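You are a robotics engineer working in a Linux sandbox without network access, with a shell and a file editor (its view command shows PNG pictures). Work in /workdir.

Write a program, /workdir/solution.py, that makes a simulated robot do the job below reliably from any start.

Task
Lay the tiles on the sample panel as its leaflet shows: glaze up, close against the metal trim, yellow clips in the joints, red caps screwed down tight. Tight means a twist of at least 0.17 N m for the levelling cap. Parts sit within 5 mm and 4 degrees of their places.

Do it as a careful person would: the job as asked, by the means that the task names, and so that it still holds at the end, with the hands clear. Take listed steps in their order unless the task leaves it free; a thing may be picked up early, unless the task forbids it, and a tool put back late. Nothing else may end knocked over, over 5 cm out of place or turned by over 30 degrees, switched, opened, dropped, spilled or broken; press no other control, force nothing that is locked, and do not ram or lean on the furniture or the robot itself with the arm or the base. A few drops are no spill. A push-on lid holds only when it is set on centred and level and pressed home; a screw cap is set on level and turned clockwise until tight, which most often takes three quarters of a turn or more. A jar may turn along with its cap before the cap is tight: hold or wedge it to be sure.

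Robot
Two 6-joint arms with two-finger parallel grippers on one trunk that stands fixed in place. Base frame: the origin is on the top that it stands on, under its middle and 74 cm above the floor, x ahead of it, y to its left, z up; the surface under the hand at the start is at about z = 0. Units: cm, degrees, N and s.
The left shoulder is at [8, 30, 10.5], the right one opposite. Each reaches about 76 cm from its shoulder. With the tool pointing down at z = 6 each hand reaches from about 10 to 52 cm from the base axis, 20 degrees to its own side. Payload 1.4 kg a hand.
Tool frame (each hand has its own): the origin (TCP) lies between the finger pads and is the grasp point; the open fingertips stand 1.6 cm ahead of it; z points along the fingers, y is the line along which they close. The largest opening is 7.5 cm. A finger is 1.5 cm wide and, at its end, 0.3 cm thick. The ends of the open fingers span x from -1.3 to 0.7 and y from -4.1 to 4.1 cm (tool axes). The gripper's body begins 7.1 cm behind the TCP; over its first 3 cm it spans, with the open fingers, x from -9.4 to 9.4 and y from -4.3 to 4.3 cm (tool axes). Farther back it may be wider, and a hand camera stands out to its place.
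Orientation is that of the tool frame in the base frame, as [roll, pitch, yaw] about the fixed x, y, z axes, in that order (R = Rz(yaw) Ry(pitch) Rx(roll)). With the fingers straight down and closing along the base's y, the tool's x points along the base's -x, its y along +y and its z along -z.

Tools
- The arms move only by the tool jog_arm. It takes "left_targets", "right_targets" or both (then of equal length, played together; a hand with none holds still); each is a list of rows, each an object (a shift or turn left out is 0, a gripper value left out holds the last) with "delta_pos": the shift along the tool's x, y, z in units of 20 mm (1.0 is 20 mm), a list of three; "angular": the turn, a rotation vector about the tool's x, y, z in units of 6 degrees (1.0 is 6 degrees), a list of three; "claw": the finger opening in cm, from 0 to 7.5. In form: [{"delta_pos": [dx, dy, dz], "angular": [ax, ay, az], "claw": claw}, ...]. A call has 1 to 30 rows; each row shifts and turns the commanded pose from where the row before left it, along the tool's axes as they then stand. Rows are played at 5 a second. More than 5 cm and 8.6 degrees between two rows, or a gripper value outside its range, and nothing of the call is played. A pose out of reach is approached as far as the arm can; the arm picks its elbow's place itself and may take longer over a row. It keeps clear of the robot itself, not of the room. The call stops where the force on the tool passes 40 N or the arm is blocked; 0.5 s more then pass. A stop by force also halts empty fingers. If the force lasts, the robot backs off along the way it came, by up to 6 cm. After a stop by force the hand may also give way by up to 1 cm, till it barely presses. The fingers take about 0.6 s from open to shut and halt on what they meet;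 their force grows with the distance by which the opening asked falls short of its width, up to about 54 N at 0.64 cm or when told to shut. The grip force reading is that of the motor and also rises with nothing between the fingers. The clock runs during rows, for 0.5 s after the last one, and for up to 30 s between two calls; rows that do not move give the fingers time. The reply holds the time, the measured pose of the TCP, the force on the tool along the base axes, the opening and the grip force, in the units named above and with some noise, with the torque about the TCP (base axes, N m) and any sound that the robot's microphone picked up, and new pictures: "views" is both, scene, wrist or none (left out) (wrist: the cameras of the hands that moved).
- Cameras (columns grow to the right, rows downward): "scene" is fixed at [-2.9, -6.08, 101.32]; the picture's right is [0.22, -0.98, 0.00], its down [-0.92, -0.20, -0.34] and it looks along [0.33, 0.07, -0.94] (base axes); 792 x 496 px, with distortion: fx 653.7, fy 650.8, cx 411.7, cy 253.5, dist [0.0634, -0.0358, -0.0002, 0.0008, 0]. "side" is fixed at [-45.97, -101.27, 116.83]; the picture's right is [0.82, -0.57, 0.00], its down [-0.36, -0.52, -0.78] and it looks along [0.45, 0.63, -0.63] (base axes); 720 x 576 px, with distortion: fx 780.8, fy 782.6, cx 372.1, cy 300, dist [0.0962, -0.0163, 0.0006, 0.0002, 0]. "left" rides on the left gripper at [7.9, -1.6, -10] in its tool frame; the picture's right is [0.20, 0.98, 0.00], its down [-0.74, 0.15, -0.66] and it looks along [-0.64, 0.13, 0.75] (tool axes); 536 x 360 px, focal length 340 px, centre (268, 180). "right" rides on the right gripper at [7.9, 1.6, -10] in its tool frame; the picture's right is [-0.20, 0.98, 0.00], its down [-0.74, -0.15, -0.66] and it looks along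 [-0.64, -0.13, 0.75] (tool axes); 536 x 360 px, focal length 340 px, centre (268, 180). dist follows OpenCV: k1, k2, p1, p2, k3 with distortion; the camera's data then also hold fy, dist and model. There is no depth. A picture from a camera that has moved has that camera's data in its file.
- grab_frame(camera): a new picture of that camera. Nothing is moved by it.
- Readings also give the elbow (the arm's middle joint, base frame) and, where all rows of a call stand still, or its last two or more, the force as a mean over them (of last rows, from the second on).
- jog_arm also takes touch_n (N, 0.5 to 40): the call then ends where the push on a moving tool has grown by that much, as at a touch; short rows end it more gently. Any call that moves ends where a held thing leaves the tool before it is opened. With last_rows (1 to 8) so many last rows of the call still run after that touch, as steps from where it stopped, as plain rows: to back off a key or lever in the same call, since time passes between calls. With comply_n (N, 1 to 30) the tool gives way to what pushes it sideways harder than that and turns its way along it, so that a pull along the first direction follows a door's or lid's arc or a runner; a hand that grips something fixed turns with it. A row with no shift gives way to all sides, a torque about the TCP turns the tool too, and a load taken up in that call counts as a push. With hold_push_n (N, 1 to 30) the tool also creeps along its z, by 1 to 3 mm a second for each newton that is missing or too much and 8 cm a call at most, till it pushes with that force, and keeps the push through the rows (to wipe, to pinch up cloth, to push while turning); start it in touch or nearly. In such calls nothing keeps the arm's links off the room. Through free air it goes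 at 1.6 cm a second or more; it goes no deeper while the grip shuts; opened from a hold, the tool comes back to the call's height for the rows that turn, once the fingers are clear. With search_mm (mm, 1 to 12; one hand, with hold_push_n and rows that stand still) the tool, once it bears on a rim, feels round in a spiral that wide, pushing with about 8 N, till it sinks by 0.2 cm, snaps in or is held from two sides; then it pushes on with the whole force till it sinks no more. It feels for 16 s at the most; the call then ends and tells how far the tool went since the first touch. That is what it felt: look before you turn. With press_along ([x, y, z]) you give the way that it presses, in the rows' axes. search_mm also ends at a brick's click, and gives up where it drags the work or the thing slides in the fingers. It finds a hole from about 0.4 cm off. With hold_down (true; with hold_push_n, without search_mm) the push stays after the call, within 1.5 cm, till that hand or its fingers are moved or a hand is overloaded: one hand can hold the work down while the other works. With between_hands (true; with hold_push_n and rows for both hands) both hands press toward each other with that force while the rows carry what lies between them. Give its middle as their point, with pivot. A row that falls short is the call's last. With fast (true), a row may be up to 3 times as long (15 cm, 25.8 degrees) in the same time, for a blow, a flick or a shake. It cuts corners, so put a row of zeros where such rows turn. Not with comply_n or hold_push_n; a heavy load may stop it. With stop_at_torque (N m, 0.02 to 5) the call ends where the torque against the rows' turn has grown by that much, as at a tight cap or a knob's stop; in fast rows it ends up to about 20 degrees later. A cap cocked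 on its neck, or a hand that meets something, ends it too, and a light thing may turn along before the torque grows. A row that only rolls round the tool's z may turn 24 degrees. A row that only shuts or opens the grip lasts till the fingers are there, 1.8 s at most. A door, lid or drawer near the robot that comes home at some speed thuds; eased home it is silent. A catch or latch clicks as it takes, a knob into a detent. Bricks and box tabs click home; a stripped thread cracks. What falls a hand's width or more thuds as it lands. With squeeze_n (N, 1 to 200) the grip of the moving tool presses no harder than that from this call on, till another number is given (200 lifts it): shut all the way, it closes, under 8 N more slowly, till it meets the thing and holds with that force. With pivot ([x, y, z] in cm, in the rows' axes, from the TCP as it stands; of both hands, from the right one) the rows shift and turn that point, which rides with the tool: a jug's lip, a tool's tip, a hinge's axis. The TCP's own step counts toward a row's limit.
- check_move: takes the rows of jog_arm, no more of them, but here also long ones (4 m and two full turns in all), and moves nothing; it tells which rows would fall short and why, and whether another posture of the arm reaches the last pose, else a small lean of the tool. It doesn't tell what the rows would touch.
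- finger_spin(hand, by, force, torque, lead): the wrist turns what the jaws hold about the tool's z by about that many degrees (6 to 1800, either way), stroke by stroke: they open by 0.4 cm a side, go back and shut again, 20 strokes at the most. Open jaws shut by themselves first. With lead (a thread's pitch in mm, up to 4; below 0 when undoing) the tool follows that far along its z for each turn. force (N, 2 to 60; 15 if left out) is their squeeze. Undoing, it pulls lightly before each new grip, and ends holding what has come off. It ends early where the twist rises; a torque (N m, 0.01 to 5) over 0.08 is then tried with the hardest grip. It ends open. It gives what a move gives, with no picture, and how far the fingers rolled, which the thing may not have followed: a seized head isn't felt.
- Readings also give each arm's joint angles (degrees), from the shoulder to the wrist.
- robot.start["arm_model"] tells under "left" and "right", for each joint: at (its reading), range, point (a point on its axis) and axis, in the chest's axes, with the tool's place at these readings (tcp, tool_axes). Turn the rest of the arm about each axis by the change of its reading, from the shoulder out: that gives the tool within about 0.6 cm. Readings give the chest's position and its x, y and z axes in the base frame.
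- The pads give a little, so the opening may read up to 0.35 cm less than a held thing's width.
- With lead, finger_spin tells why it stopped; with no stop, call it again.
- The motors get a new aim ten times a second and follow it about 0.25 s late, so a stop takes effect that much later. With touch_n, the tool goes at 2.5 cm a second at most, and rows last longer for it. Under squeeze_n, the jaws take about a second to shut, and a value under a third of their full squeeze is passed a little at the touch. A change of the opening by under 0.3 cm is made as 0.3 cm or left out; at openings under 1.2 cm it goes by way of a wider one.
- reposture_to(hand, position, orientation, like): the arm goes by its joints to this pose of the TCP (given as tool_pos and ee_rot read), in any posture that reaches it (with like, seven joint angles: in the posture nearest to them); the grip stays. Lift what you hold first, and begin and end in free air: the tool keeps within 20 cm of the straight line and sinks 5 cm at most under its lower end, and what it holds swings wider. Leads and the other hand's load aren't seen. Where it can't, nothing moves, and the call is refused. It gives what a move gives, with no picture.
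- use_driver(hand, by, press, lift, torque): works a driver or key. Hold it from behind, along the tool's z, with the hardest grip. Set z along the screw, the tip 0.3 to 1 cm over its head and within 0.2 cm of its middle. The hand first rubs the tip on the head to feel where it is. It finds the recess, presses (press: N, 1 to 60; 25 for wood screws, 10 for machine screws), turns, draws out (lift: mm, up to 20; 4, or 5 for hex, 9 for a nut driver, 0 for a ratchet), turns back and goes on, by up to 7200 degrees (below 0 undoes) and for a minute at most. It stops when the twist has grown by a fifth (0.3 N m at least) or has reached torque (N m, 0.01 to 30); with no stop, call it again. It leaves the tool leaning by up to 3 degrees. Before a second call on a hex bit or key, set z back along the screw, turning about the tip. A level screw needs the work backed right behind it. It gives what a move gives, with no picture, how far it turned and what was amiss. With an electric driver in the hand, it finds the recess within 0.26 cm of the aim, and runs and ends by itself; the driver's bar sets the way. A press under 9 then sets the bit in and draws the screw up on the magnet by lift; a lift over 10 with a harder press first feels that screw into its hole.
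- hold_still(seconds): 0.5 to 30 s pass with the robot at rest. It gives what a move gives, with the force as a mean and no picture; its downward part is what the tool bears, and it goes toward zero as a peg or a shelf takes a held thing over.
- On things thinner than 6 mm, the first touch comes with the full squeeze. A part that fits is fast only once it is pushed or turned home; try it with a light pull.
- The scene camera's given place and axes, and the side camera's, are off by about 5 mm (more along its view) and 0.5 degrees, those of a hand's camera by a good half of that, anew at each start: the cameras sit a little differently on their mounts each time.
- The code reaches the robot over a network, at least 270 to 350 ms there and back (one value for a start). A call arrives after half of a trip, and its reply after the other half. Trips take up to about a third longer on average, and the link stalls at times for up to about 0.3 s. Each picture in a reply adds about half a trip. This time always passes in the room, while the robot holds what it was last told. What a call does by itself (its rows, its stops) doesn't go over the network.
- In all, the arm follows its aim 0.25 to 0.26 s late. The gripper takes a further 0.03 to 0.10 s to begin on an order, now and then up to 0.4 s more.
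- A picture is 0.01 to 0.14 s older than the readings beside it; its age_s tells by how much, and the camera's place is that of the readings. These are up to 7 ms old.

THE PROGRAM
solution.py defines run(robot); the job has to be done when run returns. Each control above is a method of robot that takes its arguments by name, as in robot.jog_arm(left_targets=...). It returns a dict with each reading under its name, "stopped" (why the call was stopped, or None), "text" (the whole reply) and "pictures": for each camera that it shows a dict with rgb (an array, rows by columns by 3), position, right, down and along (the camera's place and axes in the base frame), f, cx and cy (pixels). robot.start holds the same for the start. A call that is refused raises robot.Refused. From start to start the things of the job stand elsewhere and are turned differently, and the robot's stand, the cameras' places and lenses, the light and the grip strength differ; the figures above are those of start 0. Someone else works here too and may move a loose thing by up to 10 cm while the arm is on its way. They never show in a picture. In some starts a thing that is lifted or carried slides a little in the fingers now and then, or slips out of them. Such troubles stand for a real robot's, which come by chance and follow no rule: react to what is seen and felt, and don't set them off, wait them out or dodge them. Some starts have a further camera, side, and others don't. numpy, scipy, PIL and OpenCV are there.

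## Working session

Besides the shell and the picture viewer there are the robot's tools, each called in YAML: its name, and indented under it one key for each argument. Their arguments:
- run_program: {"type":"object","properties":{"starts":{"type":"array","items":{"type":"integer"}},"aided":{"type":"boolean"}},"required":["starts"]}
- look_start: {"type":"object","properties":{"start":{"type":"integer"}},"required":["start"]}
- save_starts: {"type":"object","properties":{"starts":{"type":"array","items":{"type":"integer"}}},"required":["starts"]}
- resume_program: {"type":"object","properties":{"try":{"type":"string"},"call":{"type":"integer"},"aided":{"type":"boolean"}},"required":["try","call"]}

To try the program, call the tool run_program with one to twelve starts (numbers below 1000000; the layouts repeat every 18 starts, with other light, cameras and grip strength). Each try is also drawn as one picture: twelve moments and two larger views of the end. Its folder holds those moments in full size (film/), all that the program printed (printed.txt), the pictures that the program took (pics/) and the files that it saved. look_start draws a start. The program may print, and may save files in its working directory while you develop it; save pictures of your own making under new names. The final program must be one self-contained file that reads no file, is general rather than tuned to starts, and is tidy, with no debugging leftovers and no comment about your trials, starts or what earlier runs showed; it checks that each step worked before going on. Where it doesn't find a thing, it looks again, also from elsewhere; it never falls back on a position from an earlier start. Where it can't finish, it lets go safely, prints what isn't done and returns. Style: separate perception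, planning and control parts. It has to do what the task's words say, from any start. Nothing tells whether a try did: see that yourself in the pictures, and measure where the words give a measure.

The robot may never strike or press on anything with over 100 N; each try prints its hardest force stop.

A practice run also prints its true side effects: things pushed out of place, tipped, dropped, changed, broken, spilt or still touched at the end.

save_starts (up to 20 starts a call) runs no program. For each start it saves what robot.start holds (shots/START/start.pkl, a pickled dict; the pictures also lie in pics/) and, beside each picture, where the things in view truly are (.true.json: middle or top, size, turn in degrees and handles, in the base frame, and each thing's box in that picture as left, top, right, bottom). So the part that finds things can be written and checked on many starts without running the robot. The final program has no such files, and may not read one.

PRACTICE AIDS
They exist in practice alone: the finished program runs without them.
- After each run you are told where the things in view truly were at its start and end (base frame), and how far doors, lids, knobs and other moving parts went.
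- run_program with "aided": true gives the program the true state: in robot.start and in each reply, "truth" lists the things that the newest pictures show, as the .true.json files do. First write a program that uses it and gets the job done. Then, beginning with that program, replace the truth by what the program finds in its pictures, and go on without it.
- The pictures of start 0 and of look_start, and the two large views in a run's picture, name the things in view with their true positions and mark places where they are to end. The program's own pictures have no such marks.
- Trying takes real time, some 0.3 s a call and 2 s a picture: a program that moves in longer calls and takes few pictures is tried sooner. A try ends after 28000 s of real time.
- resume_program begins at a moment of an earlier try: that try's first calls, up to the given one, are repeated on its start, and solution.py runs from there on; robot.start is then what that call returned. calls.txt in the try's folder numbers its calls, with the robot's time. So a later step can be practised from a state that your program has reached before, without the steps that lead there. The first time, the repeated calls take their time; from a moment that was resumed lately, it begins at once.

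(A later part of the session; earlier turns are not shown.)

run_program:
  starts: [2,9,20,5,6,7]
  aided: true

```text
start 2: the program ran to its end; ended at 1703 s after 764 calls; force stops 0; side effects: none; picture: runs/034_start2/film.png
truly, at the start (base frame, cm): tile sample panel middle [38.5, 9.5, 2.7], turned -90.0 degrees; green brick tile middle [46.0, 37.0, 2.2], turned -90.0 degrees; white brick tile middle [46.0, -18.0, 2.2], turned -90.0 degrees; white brick tile middle [37.8, -18.0, 2.2], turned -90.0 degrees; green brick tile middle [37.8, 37.0, 2.2], turned -90.0 degrees; green brick tile middle [29.6, 37.0, 2.2], turned -90.0 degrees; white brick tile middle [29.6, -18.0, 2.2], turned -90.0 degrees; levelling clip middle [17.4, 32.1, 2.4], turned -74.0 degrees; levelling clip middle [17.1, 26.1, 2.4], turned -42.0 degrees; levelling clip middle [23.0, 21.5, 2.9], turned -90.0 degrees; levelling clip middle [15.3, 15.8, 0.9], turned 166.0 degrees; levelling cap middle [18.7, 4.6, 2.2], turned -8.0 degrees; levelling cap middle [9.1, -0.6, 1.5], turned -15.0 degrees; levelling cap middle [20.0, -13.5, 2.4], turned -135.0 degrees; levelling cap middle [23.1, -22.3, 2.4], turned 25.0 degrees; tile sample kit board middle [34.5, 9.5, 0.9], turned -90.0 degrees
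truly, at the end (base frame, cm): tile sample panel middle [38.7, 9.6, 2.7], turned -90.0 degrees; green brick tile middle [39.4, 2.0, 3.9], turned 91.0 degrees; white brick tile middle [44.6, 2.1, 3.9], turned -89.0 degrees; white brick tile middle [34.1, 1.9, 3.9], turned -90.0 degrees; green brick tile middle [34.1, 17.2, 3.9], turned 90.0 degrees; green brick tile middle [44.7, 17.3, 3.9], turned 90.0 degrees; white brick tile middle [39.5, 17.2, 3.9], turned -88.0 degrees; levelling clip middle [36.9, 14.2, 5.1], turned -92.0 degrees; levelling clip middle [42.0, 20.2, 5.1], turned -92.0 degrees; levelling clip middle [41.9, 5.0, 5.1], turned -91.0 degrees; levelling clip middle [36.7, -1.1, 5.1], turned 88.0 degrees; levelling cap middle [42.0, 20.2, 5.8], turned -50.0 degrees; levelling cap middle [36.9, 14.2, 5.8], turned -62.0 degrees; levelling cap middle [41.9, 5.0, 5.8], turned -136.0 degrees; levelling cap middle [36.7, -1.1, 5.8], turned 142.0 degrees; wax tin middle [23.0, 73.5, 1.0], turned -90.0 degrees
[764 1703] PRINT done 14

start 9: the program ran to its end; ended at 1694 s after 752 calls; force stops 0; side effects: none; picture: runs/034_start9/film.png
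truly, at the start (base frame, cm): tile sample panel middle [38.5, 9.5, 2.7], turned -90.0 degrees; green brick tile middle [46.0, 37.0, 2.2], turned -90.0 degrees; white brick tile middle [46.0, -18.0, 2.2], turned -90.0 degrees; white brick tile middle [37.8, -18.0, 2.2], turned -90.0 degrees; green brick tile middle [37.8, 37.0, 2.2], turned -90.0 degrees; green brick tile middle [29.6, 37.0, 2.2], turned -90.0 degrees; white brick tile middle [29.6, -18.0, 2.2], turned -90.0 degrees; levelling clip middle [20.2, 35.3, 2.9], turned 102.0 degrees; levelling clip middle [17.2, 26.7, 2.3], turned -68.0 degrees; levelling clip middle [18.1, 20.4, 2.5], turned -94.0 degrees; levelling clip middle [16.0, 13.2, 0.9], turned 170.0 degrees; levelling cap middle [23.0, 5.5, 2.4], turned -90.0 degrees; levelling cap middle [19.6, -1.9, 2.4], turned 50.0 degrees; levelling cap middle [21.7, -9.2, 2.4], turned 126.0 degrees; levelling cap middle [20.2, -16.3, 2.4], turned 107.0 degrees; tile sample kit board middle [34.5, 9.5, 0.9], turned -90.0 degrees
truly, at the end (base frame, cm): tile sample panel middle [38.6, 9.5, 2.7], turned -90.0 degrees; green brick tile middle [39.4, 2.2, 3.9], turned 91.0 degrees; white brick tile middle [44.7, 1.8, 3.9], turned -90.0 degrees; white brick tile middle [34.2, 1.8, 3.9], turned -90.0 degrees; green brick tile middle [34.1, 17.2, 3.9], turned 90.0 degrees; green brick tile middle [44.7, 17.2, 3.9], turned 90.0 degrees; white brick tile middle [39.5, 17.2, 3.9], turned -89.0 degrees; levelling clip middle [42.0, 20.2, 5.1], turned -92.0 degrees; levelling clip middle [36.9, 14.2, 5.1], turned -93.0 degrees; levelling clip middle [42.0, 4.9, 5.1], turned -93.0 degrees; levelling clip middle [36.8, -1.1, 5.1], turned 90.0 degrees; levelling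 cap middle [42.0, 20.2, 5.8], turned -69.0 degrees; levelling cap middle [36.9, 14.2, 5.8], turned 20.0 degrees; levelling cap middle [42.0, 4.9, 5.8], turned 121.0 degrees; levelling cap middle [24.3, -5.2, 2.4], turned -75.0 degrees; wax tin middle [23.0, 73.5, 1.0], turned -90.0 degrees
[752 1694] PRINT done 13

start 20: the program ran to its end; ended at 1659 s after 767 calls; force stops 0; side effects: none; picture: runs/034_start20/film.png
truly, at the start (base frame, cm): tile sample panel middle [38.5, 9.5, 2.7], turned -90.0 degrees; green brick tile middle [46.0, 37.0, 2.2], turned -90.0 degrees; white brick tile middle [46.0, -18.0, 2.2], turned -90.0 degrees; white brick tile middle [37.8, -18.0, 2.2], turned -90.0 degrees; green brick tile middle [37.8, 37.0, 2.2], turned -90.0 degrees; green brick tile middle [29.6, 37.0, 2.2], turned -90.0 degrees; white brick tile middle [29.6, -18.0, 2.2], turned -90.0 degrees; levelling clip middle [17.4, 32.1, 2.4], turned -74.0 degrees; levelling clip middle [17.1, 26.1, 2.4], turned -42.0 degrees; levelling clip middle [23.0, 21.5, 2.9], turned -90.0 degrees; levelling clip middle [15.3, 15.8, 0.9], turned 166.0 degrees; levelling cap middle [18.7, 4.6, 2.2], turned -8.0 degrees; levelling cap middle [9.1, -0.6, 1.5], turned -15.0 degrees; levelling cap middle [20.0, -13.5, 2.4], turned -135.0 degrees; levelling cap middle [23.1, -22.3, 2.4], turned 25.0 degrees; tile sample kit board middle [34.5, 9.5, 0.9], turned -90.0 degrees
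truly, at the end (base frame, cm): tile sample panel middle [38.6, 9.5, 2.7], turned -90.0 degrees; green brick tile middle [39.3, 2.0, 3.9], turned 92.0 degrees; white brick tile middle [44.6, 1.9, 3.9], turned -90.0 degrees; white brick tile middle [34.1, 2.0, 3.9], turned -90.0 degrees; green brick tile middle [34.0, 17.2, 3.9], turned 90.0 degrees; green brick tile middle [44.7, 17.2, 3.9], turned 90.0 degrees; white brick tile middle [39.4, 17.2, 3.9], turned -88.0 degrees; levelling clip middle [36.9, 14.2, 5.1], turned -93.0 degrees; levelling clip middle [36.7, -1.1, 5.1], turned 88.0 degrees; levelling clip middle [42.0, 20.2, 5.1], turned -92.0 degrees; levelling clip middle [42.0, 4.9, 5.1], turned 88.0 degrees; levelling cap middle [36.9, 14.2, 5.8], turned -36.0 degrees; levelling cap middle [42.0, 20.2, 5.8], turned -60.0 degrees; levelling cap middle [42.0, 4.9, 5.8], turned -123.0 degrees; levelling cap middle [36.7, -1.1, 5.8], turned -21.0 degrees; wax tin middle [23.0, 73.5, 1.0], turned -90.0 degrees
[767 1658] PRINT done 14

start 5: the program ran to its end; ended at 1691 s after 667 calls; force stops 0; side effects: none; picture: runs/034_start5/film.png
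truly, at the start (base frame, cm): tile sample panel middle [38.5, 9.5, 2.7], turned -90.0 degrees; green brick tile middle [46.0, 37.0, 2.2], turned -90.0 degrees; white brick tile middle [46.0, -18.0, 2.2], turned -90.0 degrees; white brick tile middle [37.8, -18.0, 2.2], turned -90.0 degrees; green brick tile middle [37.8, 37.0, 2.2], turned -90.0 degrees; green brick tile middle [29.6, 37.0, 2.2], turned -90.0 degrees; white brick tile middle [29.6, -18.0, 2.2], turned -90.0 degrees; levelling clip middle [21.8, 37.2, 2.9], turned -19.0 degrees; levelling clip middle [17.3, 30.0, 2.4], turned 121.0 degrees; levelling clip middle [17.0, 22.1, 2.3], turned -35.0 degrees; levelling clip middle [19.9, 15.7, 2.9], turned -55.0 degrees; levelling cap middle [10.8, 8.6, 1.5], turned -11.0 degrees; levelling cap middle [11.9, -3.1, 1.5], turned -44.0 degrees; levelling cap middle [20.0, -14.1, 2.4], turned 39.0 degrees; levelling cap middle [23.0, -21.0, 2.4], turned -13.0 degrees; tile sample kit board middle [34.5, 9.5, 0.9], turned -90.0 degrees
truly, at the end (base frame, cm): tile sample panel middle [38.5, 9.5, 2.7], turned -90.0 degrees; green brick tile middle [48.7, 20.2, 4.6], turned -168.0 degrees; white brick tile middle [44.6, 1.9, 3.9], turned -90.0 degrees; white brick tile middle [37.8, -18.0, 2.2], turned -90.0 degrees; green brick tile middle [44.6, 17.2, 3.9], turned 90.0 degrees; green brick tile middle [39.4, 2.1, 3.9], turned 91.0 degrees; white brick tile middle [39.4, 17.2, 3.9], turned -89.0 degrees; levelling clip middle [36.8, -1.2, 5.1], turned -90.0 degrees; levelling clip middle [41.9, 20.2, 5.1], turned 90.0 degrees; levelling clip middle [36.8, 14.1, 5.1], turned -90.0 degrees; levelling clip middle [41.9, 4.9, 5.1], turned -90.0 degrees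; levelling cap middle [10.8, 8.6, 1.5], turned -11.0 degrees; levelling cap middle [11.9, -3.1, 1.5], turned -44.0 degrees; levelling cap middle [20.0, -14.1, 2.4], turned 39.0 degrees; levelling cap middle [23.0, -21.0, 2.4], turned -13.0 degrees; wax tin middle [23.0, 73.5, 1.0], turned -90.0 degrees
[667 1691] PRINT done 8

start 6: the program ran to its end; ended at 1559 s after 693 calls; force stops 0; side effects: none; picture: runs/034_start6/film.png
truly, at the start (base frame, cm): tile sample panel middle [38.5, 4.5, 2.7], turned -90.0 degrees; green brick tile middle [46.0, 32.0, 2.2], turned -90.0 degrees; white brick tile middle [46.0, -23.0, 2.2], turned -90.0 degrees; white brick tile middle [37.8, -23.0, 2.2], turned -90.0 degrees; green brick tile middle [37.8, 32.0, 2.2], turned -90.0 degrees; green brick tile middle [29.6, 32.0, 2.2], turned -90.0 degrees; white brick tile middle [29.6, -23.0, 2.2], turned -90.0 degrees; levelling clip middle [17.6, 33.9, 2.5], turned -38.0 degrees; levelling clip middle [20.6, 28.9, 2.9], turned 79.0 degrees; levelling clip middle [20.4, 15.4, 2.9], turned -173.0 degrees; levelling clip middle [12.8, 9.9, 2.0], turned -179.0 degrees; levelling cap middle [23.0, 0.5, 2.4], turned -90.0 degrees; levelling cap middle [11.0, -0.9, 1.5], turned 111.0 degrees; levelling cap middle [18.0, -12.3, 2.0], turned -90.0 degrees; levelling cap middle [20.5, -23.1, 2.4], turned -122.0 degrees; tile sample kit board middle [34.5, 4.5, 0.9], turned -90.0 degrees
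truly, at the end (base frame, cm): tile sample panel middle [38.6, 4.5, 2.7], turned -90.0 degrees; green brick tile middle [39.4, -3.0, 3.9], turned 91.0 degrees; white brick tile middle [44.6, -3.0, 3.9], turned -90.0 degrees; white brick tile middle [39.3, 12.2, 3.9], turned -90.0 degrees; green brick tile middle [34.1, 12.2, 3.9], turned 90.0 degrees; green brick tile middle [44.6, 12.2, 3.9], turned 90.0 degrees; white brick tile middle [34.1, -3.2, 3.9], turned -90.0 degrees; levelling clip middle [36.7, 9.1, 5.1], turned -90.0 degrees; levelling clip middle [42.0, 15.2, 5.1], turned -93.0 degrees; levelling clip middle [36.8, -6.2, 5.1], turned 90.0 degrees; levelling clip middle [42.0, -0.2, 5.1], turned 90.0 degrees; levelling cap middle [42.0, 15.2, 5.8], turned -150.0 degrees; levelling cap middle [11.0, -0.9, 1.5], turned 111.0 degrees; levelling cap middle [36.6, -1.2, 5.8], turned 64.0 degrees; levelling cap middle [20.5, -23.1, 2.4], turned -123.0 degrees; brown mailer right inner wall middle [10.3, 75.9, 0.2], turned to 0.0 degrees (shut 90.0, open 0.0)
truly, parts that move: brown mailer right inner wall turns from 90 (shut) to 0 (open) degrees: 0 at the start, 0 to 0 on the way, 0 at the end
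[693 1559] PRINT done 11

start 7: the program ran to its end; ended at 1605 s after 728 calls; force stops 0; side effects: none; picture: runs/034_start7/film.png
truly, at the start (base frame, cm): tile sample panel middle [38.5, 9.5, 2.7], turned -90.0 degrees; green brick tile middle [46.0, 37.0, 2.2], turned -90.0 degrees; white brick tile middle [46.0, -18.0, 2.2], turned -90.0 degrees; white brick tile middle [37.8, -18.0, 2.2], turned -90.0 degrees; green brick tile middle [37.8, 37.0, 2.2], turned -90.0 degrees; green brick tile middle [29.6, 37.0, 2.2], turned -90.0 degrees; white brick tile middle [29.6, -18.0, 2.2], turned -90.0 degrees; levelling clip middle [18.6, 32.4, 2.7], turned 128.0 degrees; levelling clip middle [23.0, 27.5, 2.9], turned -90.0 degrees; levelling clip middle [21.9, 20.7, 2.9], turned -123.0 degrees; levelling clip middle [24.5, 12.3, 2.9], turned -96.0 degrees; levelling cap middle [23.1, 2.3, 2.4], turned 73.0 degrees; levelling cap middle [12.4, -2.0, 1.5], turned -56.0 degrees; levelling cap middle [11.9, -11.5, 1.5], turned -15.0 degrees; levelling cap middle [23.4, -19.3, 2.4], turned 18.0 degrees; tile sample kit board middle [34.5, 9.5, 0.9], turned -90.0 degrees
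truly, at the end (base frame, cm): tile sample panel middle [38.6, 9.6, 2.7], turned -90.0 degrees; green brick tile middle [39.4, 2.2, 3.9], turned 92.0 degrees; white brick tile middle [44.6, 1.9, 3.9], turned -90.0 degrees; white brick tile middle [34.0, 2.1, 3.9], turned -89.0 degrees; green brick tile middle [34.1, 17.2, 3.9], turned 91.0 degrees; green brick tile middle [44.7, 17.2, 3.9], turned 90.0 degrees; white brick tile middle [39.4, 17.2, 3.9], turned -89.0 degrees; levelling clip middle [36.9, 14.2, 5.1], turned 87.0 degrees; levelling clip middle [42.0, 20.2, 5.1], turned -92.0 degrees; levelling clip middle [42.0, 4.9, 5.1], turned 88.0 degrees; levelling clip middle [36.7, -1.1, 5.1], turned -93.0 degrees; levelling cap middle [36.9, 14.2, 5.8], turned 34.0 degrees; levelling cap middle [42.0, 20.2, 5.8], turned -87.0 degrees; levelling cap middle [42.0, 4.9, 5.8], turned 2.0 degrees; levelling cap middle [36.7, -1.1, 5.8], turned -87.0 degrees; wax tin middle [23.0, 73.5, 1.0], turned -90.0 degrees
[728 1605] PRINT done 14
```

```bash
cd /workdir; for s in 2 20 7 9 5 6; do echo "=== $s"; grep -E "TESTDROP|PRINT|put aside|STOP" runs/034_start$s/log.txt | cut -c1-150; done
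```

```text
=== 2
[24 62] TESTDROP green tile 21 32
[25 68] PRINT Setback: the left arm stopped: test: the held thing left the tool.
[140 290] TESTDROP clip 14 16
[141 295] PRINT Setback: the left arm stopped: test: the held thing left the tool.
[225 470] TESTDROP green tile 31 35
[227 479] PRINT Setback: the left arm stopped: test: the held thing left the tool.
[284 589] PRINT Setback: the green tile of row 2, right does not come to its place.
[345 721] put aside clip [24.25 -5.94 1.67] tilt 24
[423 880] TESTDROP white tile 4 16
[424 882] PRINT Setback: the right arm stopped: test: the held thing left the tool.
[534 1150] STOP stopped in row 5 (left hand): the torque grew by the amount asked; the commanded pose is now the measured one
[597 1308] STOP stopped in row 4 (left hand): the torque grew by the amount asked; the commanded pose is now the measured one
[663 1473] STOP stopped in row 4 (left hand): the torque grew by the amount asked; the commanded pose is now the measured one
[683 1510] TESTDROP cap 3 16
[684 1512] PRINT Setback: the right arm stopped: test: the held thing left the tool.
[746 1671] STOP stopped in row 4 (right hand): the torque grew by the amount asked; the commanded pose is now the measured one
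[764 1703] PRINT done 14
=== 20
[29 72] TESTDROP on ribs
[30 73] PRINT Setback: test drop.
[85 176] TESTDROP on ribs
[86 177] PRINT Setback: test drop.
[144 297] TESTDROP clip 12 18
[145 301] PRINT Setback: the left arm stopped: test: the held thing left the tool.
[193 399] put aside clip [22.8 12.35 1.06] tilt 15
[202 416] TESTDROP clip 18 21
[203 422] PRINT Setback: the left arm stopped: test: the held thing left the tool.
[250 509] TESTDROP white tile 13 23
[251 513] PRINT Setback: the left arm stopped: test: the held thing left the tool.
[307 625] TESTDROP on ribs
[308 626] PRINT Setback: test drop.
[400 812] put aside clip [23.42 -5.39 1.14] tilt 15
[562 1165] STOP stopped in row 5 (left hand): the torque grew by the amount asked; the commanded pose is now the measured one
[624 1317] STOP stopped in row 4 (left hand): the torque grew by the amount asked; the commanded pose is now the measured one
[690 1476] STOP stopped in row 5 (left hand): the torque grew by the amount asked; the commanded pose is now the measured one
[751 1630] STOP stopped in row 4 (right hand): the torque grew by the amount asked; the commanded pose is now the measured one
[767 1658] PRINT done 14
=== 7
[165 346] TESTDROP on ribs
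[166 348] PRINT Setback: test drop.
[278 561] TESTDROP clip 7 14
[279 564] PRINT Setback: the right arm stopped: test: the held thing left the tool.
[324 670] STOP stopped in row 26 (left hand): the held thing left the tool; the commanded pose is now the measured one
[324 670] PRINT Setback: the left arm stopped: stopped in row 26 (left hand): the held thing left the tool; the commanded pose is now the measured one
[484 1016] STOP stopped in row 4 (left hand): the torque grew by the amount asked; the commanded pose is now the measured one
[502 1049] TESTDROP cap 7 21
[503 1052] PRINT Setback: the left arm stopped: test: the held thing left the tool.
[567 1223] STOP stopped in row 4 (left hand): the torque grew by the amount asked; the commanded pose is now the measured one
[630 1381] STOP stopped in row 4 (left hand): the torque grew by the amount asked; the commanded pose is now the measured one
[651 1418] TESTDROP cap 5 15
[652 1421] PRINT Setback: the right arm stopped: test: the held thing left the tool.
[712 1576] STOP stopped in row 4 (right hand): the torque grew by the amount asked; the commanded pose is now the measured one
[728 1605] PRINT done 14
=== 9
[25 62] TESTDROP green tile 31 32
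[27 72] PRINT Setback: the left arm stopped: test: the held thing left the tool.
[142 300] TESTDROP clip 12 18
[143 304] PRINT Setback: the left arm stopped: test: the held thing left the tool.
[232 478] TESTDROP on ribs
[233 480] PRINT Setback: test drop.
[287 581] TESTDROP clip 7 16
[288 584] PRINT Setback: the left arm stopped: test: the held thing left the tool.
[336 694] put aside clip [15.93 7.31 0.67] tilt 15
[418 864] TESTDROP white tile 8 16
[419 867] STOP stopped in row 4 (right hand): the held thing left the tool; the commanded pose is now the measured one
[419 867] PRINT Setback: the right arm stopped: test: the held thing left the tool.
[488 1009] TESTDROP cap 3 20
[489 1011] PRINT Setback: the left arm stopped: test: the held thing left the tool.
[547 1181] STOP stopped in row 6 (left hand): the torque grew by the amount asked; the commanded pose is now the measured one
[613 1344] STOP stopped in row 4 (left hand): the torque grew by the amount asked; the commanded pose is now the measured one
[675 1504] STOP stopped in row 5 (left hand): the torque grew by the amount asked; the commanded pose is now the measured one
[696 1543] TESTDROP cap 9 15
[697 1546] PRINT Setback: the right arm stopped: test: the held thing left the tool.
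[704 1563] PRINT Setback: a cap lies where no hand can take it.
[713 1586] PRINT Setback: the cap is not where it was.
[720 1604] PRINT Setback: a cap lies where no hand can take it.
[727 1623] PRINT Setback: a cap lies where no hand can take it.
[734 1644] PRINT Setback: a cap lies where no hand can take it.
[741 1664] PRINT Setback: a cap lies where no hand can take it.
[748 1683] PRINT Setback: a cap lies where no hand can take it.
[748 1683] PRINT Giving up a step fails again and again
[752 1694] PRINT done 13
=== 5
[25 69] STOP stopped in row 29 (left hand): the held thing left the tool; the commanded pose is now the measured one
[25 69] PRINT Setback: the left arm stopped: stopped in row 29 (left hand): the held thing left the tool; the commanded pose is now the measured one.
[212 418] TESTDROP green tile 18 35
[213 423] PRINT Setback: the left arm stopped: test: the held thing left the tool.
[226 453] PRINT Setback: the green tile is not where it was.
[246 499] STOP stopped in row 5 (left hand): the held thing left the tool; the commanded pose is now the measured one
[246 499] PRINT Setback: the left arm stopped: stopped in row 5 (left hand): the held thing left the tool; the commanded pose is now the measured one.
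[325 650] TESTDROP clip 18 24
[326 656] PRINT Setback: the left arm stopped: test: the held thing left the tool.
[392 825] PRINT Setback: no loose green tile is found.
[429 940] PRINT Setback: no loose green tile is found.
[470 1069] PRINT Setback: no loose green tile is found.
[505 1174] PRINT Setback: no loose green tile is found.
[541 1284] PRINT Setback: no loose green tile is found.
[583 1421] PRINT Setback: no loose green tile is found.
[624 1560] PRINT Setback: no loose green tile is found.
[663 1683] PRINT Setback: no loose green tile is found.
[663 1683] PRINT Giving up a step fails again and again
[667 1691] PRINT done 8
=== 6
[28 72] TESTDROP on ribs
[29 74] PRINT Setback: test drop.
[146 300] TESTDROP clip 21 22
[147 306] PRINT Setback: the left arm stopped: test: the held thing left the tool.
[165 356] PRINT Setback: the clip cannot be laid as it is held.
[174 372] put aside clip [23.38 -5.36 1.11] tilt 0
[203 441] PRINT Setback: the clip of row 1, right stands beside its lane.
[231 512] PRINT Setback: the clip of row 1, right stands beside its lane.
[274 605] TESTDROP white tile 7 22
[275 608] PRINT Setback: the right arm stopped: test: the held thing left the tool.
[340 746] TESTDROP green tile 31 35
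[342 755] PRINT Setback: the left arm stopped: test: the held thing left the tool.
[393 861] PRINT Setback: the clip is not where it was.
[432 943] TESTDROP clip 4 18
[433 946] PRINT Setback: the right arm stopped: test: the held thing left the tool.
[613 1344] STOP stopped in row 5 (left hand): the torque grew by the amount asked; the commanded pose is now the measured one
[632 1378] TESTDROP cap 14 18
[633 1382] PRINT Setback: the left arm stopped: test: the held thing left the tool.
[640 1401] PRINT Setback: a cap lies where no hand can take it.
[647 1421] PRINT Setback: a cap lies where no hand can take it.
[654 1441] PRINT Setback: a cap lies where no hand can take it.
[661 1462] PRINT Setback: a cap lies where no hand can take it.
[672 1498] PRINT Setback: a cap lies where no hand can take it.
[680 1521] PRINT Setback: a cap lies where no hand can take it.
[688 1544] PRINT Setback: a cap lies where no hand can take it.
[688 1544] PRINT Giving up a step fails again and again
[693 1559] PRINT done 11
```

```bash
cd /workdir; W=190 dev/lg.sh 034_start9 690 722; echo; W=190 dev/lg.sh 034_start6 625 665; cat dev/lg.sh
```

```text
[691 1535] measure cap True 111/113 d [-0.03 0.13 0.06 -0.04 -0.07 -0.96] est-true [-0.26 0.07 0.07] true [-27. -41.1 2.4] 107 tilt 0
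[696 1543] look#123 r | held 78/87 d [-0.04 -0.01 -0.03 0.29 0.53 -0.07] est-true [-0.22 0.09 0.02] true [-27.1 -41.2 3.6] 107
[696 1543] TESTDROP cap 9 15
[697 1546] PRINT Setback: the right arm stopped: test: the held thing left the tool.
[697 1546] relax lag [0. 0. 0. 0. 0. 0.] F [-2.5, -1.4, -1.3] load at [-17.92 -32.51 7.91]
[702 1556] scan ca?(26,-5,0.9)
[704 1563] detect cap [25.05 -5.31 4.07] tilt 179 est-true [-0.07 -0.02 0.17] true [-22.9 -30. 2.4] yaw -75 tilt 180
[704 1563] PRINT Setback: a cap lies where no hand can take it.
[704 1563] relax lag [0.03 0.02 -0.12 -0.17 0.06 -0.15] F [-0.9, -1.0, -0.3] load at [-24.41 -32.04 6.07]
[709 1574] scan ca?(26,-5,0.9)
[711 1581] detect cap [25.17 -3.34 1.56] tilt 78 est-true [0.02 0.5 -0.53] true [-22.9 -30. 2.4] yaw -75 tilt 180
[711 1581] take cap right [25.17 -3.34 1.56] lean -60 w 2.5
[713 1586] measure cap False 40/106 d [0.51 0.11 -0.03 -1.98 0.06 -2.44] est-true [0.47 0.62 -0.51] true [-22.9 -30. 2.4] yaw -75 tilt 180 tilt 76
[713 1586] PRINT Setback: the cap is not where it was.
[713 1586] relax lag [-0.05 -0.09 -0.18 -0.37 -0.07 -0.21] F [-0.3, 1.0, 0.5] load at [-22.98 -30.66 3.25]
[718 1597] scan ca?(26,-5,0.9)
[720 1604] detect cap [24.99 -5.29 4.06] tilt 179 est-true [-0.06 0.02 0.16] true [-22.9 -30. 2.4] yaw -75 tilt 180
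[720 1604] PRINT Setback: a cap lies where no hand can take it.
[720 1604] relax lag [-0.06 0.08 -0.08 -0.02 0. -0.04] F [0.5, -0.3, -0.8] load at [-25.23 -30.18 5.86]

[625 1363] == checkpoint cap of row 1, left
[625 1363] take cap left [17.95 -12.31 0.92] lean 12 w 2.5
[627 1371] look#131 l panel 25/45 REJ corr [-0.01 0.04 -0.13 0.04 0.08 -0.16]
[627 1371] measure cap True 101/114 d [0.22 -0.2 0.22 -0.56 0.23 -0.44] est-true [0.05 -0.07 0.56] true [-29.2 -32.1 2.] yaw -90 tilt 18 tilt 18
[632 1378] look#132 l panel 20/34 REJ corr [-0. 0. -0. 0. 0. -0.] | held 81/87 d [0.09 -0.01 0.05 0.53 0.63 -0.09] est-true [0.24 -0.05 0.62] true [-29.3 -32. 2.8] yaw -90 tilt 18
[632 1378] TESTDROP cap 14 18
[633 1382] PRINT Setback: the left arm stopped: test: the held thing left the tool.
[633 1382] relax lag [0. 0. 0. 0. 0. 0.] F [-2.5, 1.8, -1.4] load at [-5.74 -20.73 8.94]
[638 1394] scan ca(11,-1,0.0) ca(20,-23,0.9) ca?(37,-1,4.3)
[640 1401] detect cap [36.37 -1.29 7.46] tilt 178 est-true [0.07 0.01 0.17] true [-10.6 -21. 5.8] yaw 64 tilt 180
[640 1401] PRINT Setback: a cap lies where no hand can take it.
[640 1401] relax lag [0.07 0.23 -0.15 -0.06 0.14 0.32] F [-0.2, -0.7, -0.8] load at [-13.24 -24.7 10.59]
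[645 1413] scan ca(11,-1,0.0) ca(20,-23,0.9) ca?(37,-1,4.3)
[647 1421] detect cap [36.33 -1.27 7.42] tilt 180 est-true [0.07 0.06 0.12] true [-10.6 -21. 5.8] yaw 64 tilt 180
[647 1421] PRINT Setback: a cap lies where no hand can take it.
[647 1421] relax lag [0.12 -0.36 -0.13 -0.27 -0.5 -0.17] F [-0.1, 0.1, -0.5] load at [-12.19 -18.24 9.28]
[652 1434] scan ca(11,-1,0.0) ca(20,-23,0.9) ca?(37,-1,4.3)
[654 1441] detect cap [36.31 -1.25 7.49] tilt 180 est-true [0.05 0.08 0.19] true [-10.6 -21. 5.8] yaw 64 tilt 180
[654 1441] PRINT Setback: a cap lies where no hand can take it.
[654 1441] relax lag [0.02 0.03 -0.05 -0.1 -0.09 -0.04] F [0.5, -0.4, 0.0] load at [-14.72 -20.95 10.39]
[659 1454] scan ca(11,-1,0.0) ca(20,-23,0.9) ca?(37,-1,4.3)
[661 1462] detect cap [36.32 -1.25 7.48] tilt 180 est-true [0.06 0.08 0.18] true [-10.6 -21. 5.8] yaw 64 tilt 180
[661 1462] PRINT Setback: a cap lies where no hand can take it.
[661 1462] relax lag [-0.08 -0.14 -0.06 -0.09 0.01 -0.35] F [-0.3, 0.7, -0.5] load at [-9.75 -17.72 9.3]
#!/bin/bash
# lg.sh run [first_call [last_call]]: compact log
awk -v a=${2:-0} -v b=${3:-99999} '{n=substr($1,2)+0; if(n>=a&&n<=b)print}' /workdir/runs/$1/log.txt | grep -v "look#[0-9]* . panel [^|R]*$" | grep -v "look#[0-9]* .$" | sed -e 's/panel [^R]* | held/held/' -e 's/ yaw \(-\?[0-9]*\) tilt 0/ \1/' | cut -c1-${W:-170}
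```

```bash
cd /workdir; W=190 dev/lg.sh 034_start5 205 260; echo ...;  W=190 dev/lg.sh 034_start5 326 330; W=190 dev/lg.sh 034_start5 352 400; ls runs/034_start5/pics | grep scene
```

```text
[205 408] measure green tile True 97/97 d [0.22 0.65 0.02 0.08 -0.01 0.47] est-true [-0.09 0.44 -0.03] true [-1.1 12.2 2.2] -90 tilt 0
[210 415] look#47 l | held 60/60 d [-0. -0. -0.02 -0.11 0.15 -0.24] est-true [-0.1 0.61 -0.11] true [-1.1 12.2 2.2] -90
[212 418] look#48 l | held 60/60 d [0.04 -0. -0.02 0.06 -0.07 -0.01] est-true [-0.13 0.54 -0.01] true [-1.2 12.2 3.7] yaw -90 tilt 1
[212 418] TESTDROP green tile 18 35
[213 423] PRINT Setback: the left arm stopped: test: the held thing left the tool.
[213 423] relax lag [0. 0. 0. 0. 0. 0.] F [-0.4, -0.5, 0.8] load at [-3.22 -7.57 10.44]
[218 432] scan gr?(43,18,10.4) gr?(28,37,1.7) wh?(37,-18,1.7) cl(17,22,0.4) cl(20,38,0.9) ca(10,9,0.0) ca?(11,-3,-0.0) ca?(19,-14,0.9) ca?(22,-20,0.9)
[220 440] measure green tile False 19/68 d [-1.14 -0. -6.04 -0.07 -4.06 8.16] est-true [-1.86 0.03 0.95] true [-2.5 -7.6 3.9] 90 tilt 0
[222 444] look#50 l panel 52/80 REJ corr [-0.01 0.02 -0.01 0.08 0.05 -0.03]
[222 444] measure green tile False 8/64 d [-0.9 1.74 -6.03 0.07 -4.07 12.78] est-true [-1.61 1.77 0.96] true [-2.5 -7.6 3.9] 90 tilt 0
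[224 449] measure green tile True 34/52 d [-2.02 -1.95 -6.04 -0.37 -4.04 0.13] est-true [-2.75 -1.91 0.95] true [-2.5 -7.6 3.9] 90 tilt 0
[224 449] take green tile left [40.64 15.86 4.4] lean 16 w 5.0
[226 453] measure green tile False 15/100 d [0.93 -0.78 0. -0. -0.02 -4.09] est-true [-1.82 -2.7 0.95] true [-2.5 -7.6 3.9] 90 tilt 0
[226 453] PRINT Setback: the green tile is not where it was.
[226 453] relax lag [0.02 -0.04 -0.19 -0.02 0.24 -0.09] F [-1.3, -0.2, -0.5] load at [-6.3 -9.46 8.22]
[231 463] scan gr?(41,16,4.4) gr?(28,37,1.7) wh?(37,-18,1.7) cl(17,22,0.4) cl(20,38,0.9) ca(10,9,0.0) ca?(11,-3,-0.0) ca?(19,-14,0.9) ca?(22,-20,0.9)
[233 471] measure green tile False 21/94 d [1.95 2. -0.07 -0.02 -0.05 6.7] est-true [-0.78 0.08 0.88] true [-2.5 -7.6 3.9] 90 tilt 0
[235 475] measure green tile False 39/117 d [1.94 -0.51 0. -0.03 0.01 6.22] est-true [-0.81 -2.43 0.95] true [-2.5 -7.6 3.9] 90 tilt 0
[237 480] measure green tile False 31/104 d [0.03 -1.82 -0. 0.02 -0. 7.11] est-true [-2.72 -3.73 0.95] true [-2.5 -7.6 3.9] 90 tilt 0
[237 480] take green tile left [28.13 37.38 1.7] lean 8 w 5.0
[239 488] measure green tile True 97/97 d [0.06 0.55 -0.01 0.1 -0.01 0.53] est-true [-0.09 0.41 -0.06] true [-17.5 12.2 2.2] -90 tilt 0
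[243 494] look#57 l | held 61/61 d [-0.11 0.01 -0. -0.08 -0.31 0.11] est-true [-0.12 0.46 -0.1] true [-17.5 12.2 2.2] -90
[245 497] look#58 l | held 61/61 d [-0.03 0.01 -0.01 -0.03 0.21 -0.15] est-true [-0.08 0.5 -0.06] true [-17.8 12.1 3.8] yaw -90 tilt 1
[246 499] STOP stopped in row 5 (left hand): the held thing left the tool; the commanded pose is now the measured one
[246 499] PRINT Setback: the left arm stopped: stopped in row 5 (left hand): the held thing left the tool; the commanded pose is now the measured one.
[246 499] relax lag [0. 0. 0. 0. 0. 0.] F [-0.9, 0.3, -0.5] load at [-16.84 11.84 6.79]
[250 505] scan gr?(28,37,1.7) wh?(37,-18,1.7) cl(17,22,0.4) cl(20,38,0.9) ca(10,9,0.0) ca?(11,-3,-0.0) ca?(19,-14,0.9) ca?(22,-20,0.9)
[252 515] locate clip sd [0.02 0.03 0.02] 40/52 d [0.02 0.01] est-true [0. -0.02 0.03] true [-5.2 -19.9 5.1] -90 ERR [-0.02 -0.02] 0.4
[252 515] == checkpoint clip of row 1, right
[252 515] take green tile left [27.63 37.38 1.7] lean -0 w 5.0
[255 524] measure green tile True 93/93 d [0.09 0.38 -0.02 0.07 -0. -0.99] est-true [-0.07 0.34 -0.07] true [-18. 12.1 2.2] -88 tilt 0
[260 532] look#61 l | held 58/58 d [-0.12 0. -0.02 -0.02 -0.54 -0.18] est-true [-0.06 0.42 -0.14] true [-18. 12.1 2.2] -88
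...
[326 656] PRINT Setback: the left arm stopped: test: the held thing left the tool.
[326 656] relax lag [0. 0. 0. 0. 0. 0.] F [-1.8, 0.9, -0.4] load at [-11.11 -19.18 6.59]
[356 723] locate clip sd [0.02 0.02 0.02] 79/83 d [0.05 0.05] est-true [0.07 0.14 0.03] true [-13.1 -26. 5.1] -90 ERR [-2.55 0.05] -0.1
[360 731] advance short 0.01 lag [0.46 0.15 0.05 0.2 -0.26 0.24] F [-1.6, -1.2, -0.4]
[363 736] locate clip sd [0.02 0.03 0.02] 52/54 d [0.25 -0.01] est-true [0.07 0.13 0.03] true [-10.3 -26. 5.1] -90 ERR [0.25 0.03] 0.2
[363 736] == checkpoint clip of row 2, right
[367 752] detect cap [22.25 -20.89 1.09] tilt 0 est-true [0.21 -0.33 0.19] true [-24.1 -45.8 2.4] -13
[371 767] detect cap [19.01 -13.59 0.9] tilt 0 est-true [0.01 0.1 0.] true [-27.1 -38.9 2.4] 39
[371 767] detect cap [10.84 -2.59 -0.] tilt 0 est-true [0.02 0.16 -0.] true [-35.2 -27.9 1.5] -44
[373 772] detect cap [9.6 9.06 0.] tilt 0 est-true [-0.02 0.1 0.] true [-36.3 -16.2 1.5] -11
[381 797] look#87 r panel 58/67 REJ corr [0.07 0.07 0.08 0.15 0.01 -0.]
[392 825] PRINT Setback: no loose green tile is found.
[392 825] relax lag [0.16 0.01 0.17 -0.15 -0.42 -0.04] F [-0.4, 0.9, -0.3] load at [-16.26 16.05 10.22]
[397 833] scan wh?(37,-18,1.7) ca(10,9,0.0) ca(11,-3,-0.0) ca(19,-14,0.9) ca(22,-21,1.1)
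[399 843] locate clip sd [0.02 0.03 0.02] 40/40 d [-0. 0.01] est-true [0.01 0.09 0.03] true [-10.3 -10.7 5.1] -90 ERR [0.19 -0.01] 0.1
[399 843] == checkpoint clip of row 2, left
000_scene.json
000_scene.png
004_scene.json
004_scene.png
039_scene.json
039_scene.png
256_scene.json
256_scene.png
270_scene.json
270_scene.png
290_scene.json
290_scene.png
376_scene.json
376_scene.png
446_scene.json
446_scene.png
485_scene.json
485_scene.png
528_scene.json
528_scene.png
564_scene.json
564_scene.png
601_scene.json
601_scene.png
644_scene.json
644_scene.png
686_scene.json
686_scene.png
```

```bash
cd /workdir; python - <<'E'
import cv2,numpy as np
a=[cv2.imread(f'runs/034_start5/pics/{n}_scene.png') for n in ('256','446')]
cv2.imwrite('dev/m.png',np.vstack([cv2.resize(x[40:330,130:660],None,fx=1.8,fy=1.8,interpolation=cv2.INTER_CUBIC) for x in a]))
E
cat src/35_finders*
```

```text
# ======================================================================================
# Perception: finding things without a close guess
# ======================================================================================

def camera_mount(views):
    """Where a hand's camera sits in the tool's frame, from its views of the fingers.
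    The views' pose is the camera's nominal place."""
    start = search_edges(views[-1], finger_edges, np.eye(4), step_grid(*[(0.8, 0.08)] * 3, None, None, None), span=2)
    fit = fit_edges(views, finger_edges, np.eye(4), spread(0.25, 0.25 * DEG), start=start,
                    reaches=(5, 4, 3, 2, 2), noise=0.6)
    return inv(fit.pose) @ views[-1].pose if fit.share > 0.6 else None


def search_panel(view, pose, covered):
    """The panel's pose in a hand's view when the guess is centimetres and degrees off. The
    ribs' vanishing point gives their direction, and their pattern the place across them."""
    camera, light = inv(pose) @ view.pose, view.channel("bright")
    rays = view.rays(view.pixel_grid()) @ view.pose[:3, :3]

    def on_ribs():
        ways = rays @ camera[:3, :3].T
        spots = camera[:3, 3] + ways * (RIB_TOP - camera[2, 3]) / np.minimum(ways[..., 2:], -1e-3)
        return ((spots[..., :2] > (-17.2, -33)) & (spots[..., :2] < (-1, 2))).all(2) & (view.free > 0) & ~covered

    smooth = cv2.GaussianBlur(light, (0, 0), 1)
    across, down = cv2.Sobel(smooth, cv2.CV_32F, 1, 0) / 8, cv2.Sobel(smooth, cv2.CV_32F, 0, 1) / 8
    xx, xy, yy = (cv2.GaussianBlur(image, (0, 0), 2.5) for image in (across * across, across * down, down * down))
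    lined = on_ribs() & (np.hypot(xx - yy, 2 * xy) > np.maximum(1e-4, 0.8 * (xx + yy)))
    if lined.sum() < 1500:
        return None
    slant = 0.5 * np.arctan2(2 * xy, xx - yy)[lined]
    planes = unit(np.cross(rays[lined], np.c_[-np.sin(slant), np.cos(slant), 0 * slant]))
    direction = camera[0, :3]
    for width in (0.1, 0.07, 0.04, 0.02, 0.02, 0.01, 0.01):
        weights = 1 / (1 + (planes @ direction / width) ** 2) ** 2
        least = np.linalg.eigh((planes * weights[:, None]).T @ planes)[1][:, 0]
        direction = least * np.sign(least @ direction)
    pivot = apply(camera, 12.7 * EZ)
    camera = turn_about(pivot, turn_onto(camera[:3, :3] @ direction, EX)) @ camera

    def bearing_bin(y, depth):
        return np.clip((np.arctan2(y, depth) + 1.6) * 1000, 0, 3199).astype(int)

    ribbed = on_ribs()
    ways = rays[ribbed] @ camera[:3, :3].T
    bins = bearing_bin(ways[:, 1], -ways[:, 2])
    counts = gaussian_filter1d(np.bincount(bins, minlength=3200).astype(float), 1.5)
    profile = gaussian_filter1d(np.bincount(bins, light[ribbed], 3200), 1.5) / np.maximum(counts, 1e-6)
    lines = np.r_[RIBS, np.add.outer(LANES, (-0.7, 0, 0.7)).ravel()] + np.array([0, -0.5, 0.5])[:, None] * RIB_PITCH
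    shifts = step_grid(None, (3.2, 0.08), (1.6, 0.12), None, None, None)[:, :3]
    choices = []
    for roll in np.arange(-7, 7.1, 0.5) * DEG:
        turned = turn_about(pivot, rotation(roll * EX)) @ camera
        eyes = (turned[:3, 3] + shifts)[:, None, None]
        bins = np.clip(bearing_bin(lines - eyes[..., 1], eyes[..., 2] - RIB_TOP) - round(roll * 1000), 0, 3199)
        seen, rises = (counts[bins] > 3).all(1), profile[bins[:, :1]] - profile[bins[:, 1:]]
        score = ((np.clip(rises.min(1), -0.1, 0.1) * seen)[:, :len(RIBS)].sum(1)
                 - (np.clip(np.abs(rises).sum(1), 0, 0.1) * seen)[:, len(RIBS):].sum(1))
        choices.append((score.max(), shifted(turned, shifts[score.argmax()])))
    return view.pose @ inv(max(choices, key=lambda choice: choice[0])[1])


def slide_scores(view, pose, slides, blockers):
    """How well the ribs' ends and the rims across the ribs show with the panel slid along its ribs."""
    light, eye, score = view.channel("bright"), view.pose[:3, 3], np.zeros(len(slides))
    for end, inward in zip(RIB_ENDS, (0.25, -0.25)):
        inside_out, beside = end + np.array([inward, -inward]), np.array([0, -0.5, 0.5]) * RIB_PITCH
        points = np.stack(np.broadcast_arrays(inside_out[:, None, None], RIBS + beside[:, None], RIB_TOP), -1)
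        pixels = view.project(apply(pose, points + slides[:, None, None, None, None] * EX))
        values = sample(light, pixels)
        ridges = np.clip((values[:, :, :1] - values[:, :, 1:]).min(2), 0, 0.1)
        shown = (sample(view.free, pixels) > 0.99).all((1, 2)) & ~hidden(eye, apply(pose, points[0, 0]), blockers)
        score += 10 * ((ridges[:, 0] - ridges[:, 1]) * shown).sum(1)
    rims = apply(pose, CROSS_RIMS[~hidden(eye, apply(pose, CROSS_RIMS + (-0.02, 0, 0.02)), blockers)])
    if len(rims):
        normals = edge_axes(view, rims, pose[:3, 1])[2]
        pixels = view.project(rims + slides[:, None, None] * pose[:3, 0])
        first, second = pixels + 1.3 * normals, pixels - 1.3 * normals
        shown = sample(view.free, first) * sample(view.free, second) > 0.99
        score += 4 * (np.minimum(np.abs(sample(light, first) - sample(light, second)), 0.12) * shown).sum(1)
    return gaussian_filter1d(score, 1.5)


def glaze_scores(view, kind, pose, way, slides, blockers):
    """How well a tile's colour ends at its hinder side, with the tile slid that way."""
    across = np.sign(way @ pose[:3, 0]) * (np.array([[0.4], [-0.4]]) - TILE[0] / 2)
    points = apply(pose, np.stack(np.broadcast_arrays(across, np.linspace(-7, 7, 30), TILE[2] + 0.1), -1))
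    pixels = view.project(points + slides[:, None, None, None] * way)
    covered = hidden(view.pose[:3, 3], points.reshape(-1, 3), blockers).reshape(2, -1)
    shown = ((sample(view.free, pixels) > 0.99) & ~covered).all(1)
    colour = sample(view.channel(kind.colour), pixels)
    return 4 * (np.clip(colour[:, 0] - colour[:, 1], 0, 0.5) * shown).sum(1)


def resting_turns(kind):
    """The ways in which a clip or a cap may stand, lean or lie."""
    headings = np.arange(0, 360, 15) * DEG
    leans = [rotation(22 * DEG * np.array([np.cos(a), np.sin(a), 0])) for a in headings[::3]]
    if kind is CAP:
        return ([np.eye(3), rotation(np.pi * EX)] + leans
                + [rotation(a * EZ) @ rotation(tilt * DEG * EX) for a in headings for tilt in (60, 102)])
    return ([rotation(a * EZ) @ lean for a in headings[:12] for lean in [np.eye(3)] + leans]
            + [rotation(a * EZ) @ rotation(lying * DEG) for a in headings for lying in (100 * EX, 113 * EY)])


def resting_pose(kind, turn, middle, level):
    """The pose with that turn whose middle is over a point and whose lowest point is at a level."""
    return make_pose(np.r_[(middle - turn @ kind.middle)[:2], level - (kind.corners @ turn[2]).min()], turn)


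def colour_mask(view, kind):
    mask = (view.channel(kind.colour) * view.free > 0.5).astype(np.uint8)
    return cv2.morphologyEx(mask, cv2.MORPH_CLOSE, np.ones((3, 3), np.uint8)) > 0


def silhouette(view, kind, pose, margin=0):
    return view.cover([apply(pose, piece) for piece in kind.pieces], margin) & (view.free > 0)


def overlap(first, second):
    return (first & second).sum() / max((first | second).sum(), 1)


def centre_of(mask):
    moments = cv2.moments(mask.astype(np.uint8), True)
    return np.array([moments["m10"], moments["m01"]]) / max(moments["m00"], 1) + 0.5


def blobs(view, mask, height):
    """The mask's patches as (a pixel of it, its place at that height, the area that it covers there)."""
    _, labels, stats, centres = cv2.connectedComponentsWithStats(mask.astype(np.uint8))
    for label in np.flatnonzero(stats[:, cv2.CC_STAT_AREA] >= 30):
        if label:
            place = view.on_level(centres[label] + 0.5, height)
            depth = (place - view.pose[:3, 3]) @ view.pose[:3, 2]
            slant = depth / norm(place - view.pose[:3, 3])
            area = stats[label, cv2.CC_STAT_AREA] * (depth / view.focal[0]) ** 2 * slant
            yield labels == label, place, area


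def fit_blob(view, kind, patch, level, blockers):
    """The pose in which a clip or a cap best explains a patch of its colour, and how well."""
    height = level + kind.middle[2]
    middle = view.on_level(centre_of(patch), height)
    piece = view.around(middle, 4.2)
    if piece is None:
        return None, 0.0
    left, top = np.round(view.centre - piece.centre).astype(int)
    patch = patch[top:, left:][:piece.free.shape[0], :piece.free.shape[1]]
    guesses = []
    for turn in resting_turns(kind):
        pose = resting_pose(kind, turn, middle, level)
        for _ in range(2):
            shape = silhouette(piece, kind, pose)
            if shape.any():
                pose = shifted(pose, middle - piece.on_level(centre_of(shape), height))
        guesses.append((overlap(silhouette(piece, kind, pose), patch), pose))
    guesses.sort(key=lambda guess: -guess[0])
    fits = [fit_part(piece, kind, pose, spread((1, 1, 0.6), 15 * DEG), blockers, reach=9) for _, pose in guesses[:6]]
    scores = [overlap(silhouette(piece, kind, fit.pose), patch) + 0.3 * fit.share for fit in fits]
    return fits[int(np.argmax(scores))], max(scores) / 1.3


class TopView:
    """A level plane of the bench as the scene camera sees it, drawn from straight above."""

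    STEP, SIZE, MIDDLE = 0.25, 560, np.array([30.0, 5.0])

    def __init__(self, view, height):
        cells = np.moveaxis(np.indices((self.SIZE, self.SIZE)), 0, -1)
        self.places = self.MIDDLE + (cells - (self.SIZE - 1) / 2) * self.STEP
        self.pixels = view.project(np.dstack([self.places, np.full(cells.shape[:2], height)]))
        self.height = height

    def mean(self, image, size, offset=(0, 0)):
        """At each cell, the mean over a rectangle that lies at an offset from it."""
        rows, columns = np.maximum(1, np.round(np.array(size) / self.STEP)).astype(int) | 1
        return np.roll(cv2.blur(image, (columns, rows)), -np.round(np.array(offset) / self.STEP).astype(int), (0, 1))

    def best(self, images, score, yaws):
        """For each cell the best score over the yaws, and that yaw. score takes the images,
        turned so that a thing with the yaw lies along their axes."""
        flat = [sample(image, self.pixels) for image in images]
        middle, size = ((self.SIZE - 1) / 2,) * 2, (self.SIZE,) * 2
        scores = []
        for yaw in yaws:
            turn = cv2.getRotationMatrix2D(middle, -yaw / DEG, 1)
            turned = score(*(cv2.warpAffine(image, turn, size) for image in flat))
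            scores.append(cv2.warpAffine(turned, turn, size, flags=cv2.INTER_LINEAR | cv2.WARP_INVERSE_MAP))
        return np.max(scores, 0), np.asarray(yaws)[np.argmax(scores, 0)]

    def sides(self, image, free, size, limits):
        """For a rectangle at each cell, how much the image rises inward across each of its four sides."""
        rises = []
        for axis in (0, 1):
            rise = np.clip(np.roll(image, 2, axis) - np.roll(image, -2, axis), -limits[1], limits[1])
            rise *= np.roll(free, 2, axis) * np.roll(free, -2, axis) > 0.99
            length = np.roll((0, 0.9 * size[1 - axis]), axis)
            for sign in (1, -1):
                offset = np.roll((sign * size[axis] / 2, 0), axis)
                rises.append(self.mean(np.clip(sign * rise, *limits), length, offset))
        return np.array(rises)

    def pose_at(self, score, yaws, level):
        cell = np.unravel_index(score.argmax(), score.shape)
        return flat_pose(np.r_[self.places[cell], level], yaws[cell]), score[cell]


def find_panel(view):
    """The panel's pose in the scene picture: a grey, ribbed rectangle on the wooden board."""
    top, size = TopView(view, SLAB_TOP), (PANEL_HIGH - PANEL_LOW)[:2]

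    def score(grey, light, free):
        slopes = [np.minimum(np.abs(np.roll(light, 1, axis) - light), 0.08) * (free > 0.99) for axis in (0, 1)]
        return top.sides(grey, free, size, (-0.1, 0.3)).mean(0) + 6 * top.mean(slopes[1] - slopes[0], size - 2)

    images = view.log[..., 2] - view.log[..., 0], view.channel("bright"), view.free
    middle, quality = top.pose_at(*top.best(images, score, np.arange(-40, 40.1, 1.25) * DEG), 0.0)
    return middle @ make_pose(-PANEL_MIDDLE * (1, 1, 0)), quality


def find_tiles(view, kind, allowed):
    """Poses of this colour's tiles in the scene picture, best first. allowed tells where to look."""
    top = TopView(view, RACK_TOP + TILE[2])
    tint = view.channel("green")

    def score(colour, green, free):
        rises = top.sides(colour, free, TILE, (-0.1, 0.35))
        inside = top.mean(green, 0.7 * TILE[:2])
        return (rises.min(0) + rises.mean(0)) / 2 * ((inside > 0.12) == (kind is GREEN))

    scores, yaws = top.best((view.channel(kind.colour), tint, view.free), score, np.arange(-90, 90, 3) * DEG)
    scores *= allowed(top.places)
    while True:
        pose, quality = top.pose_at(scores, yaws, RACK_TOP)
        if quality < 0.17:
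            return
        yield pose
        scores *= (np.abs((top.places - pose[:2, 3]) @ pose[:2, :2]) > (3.5, 9)).any(2)
```

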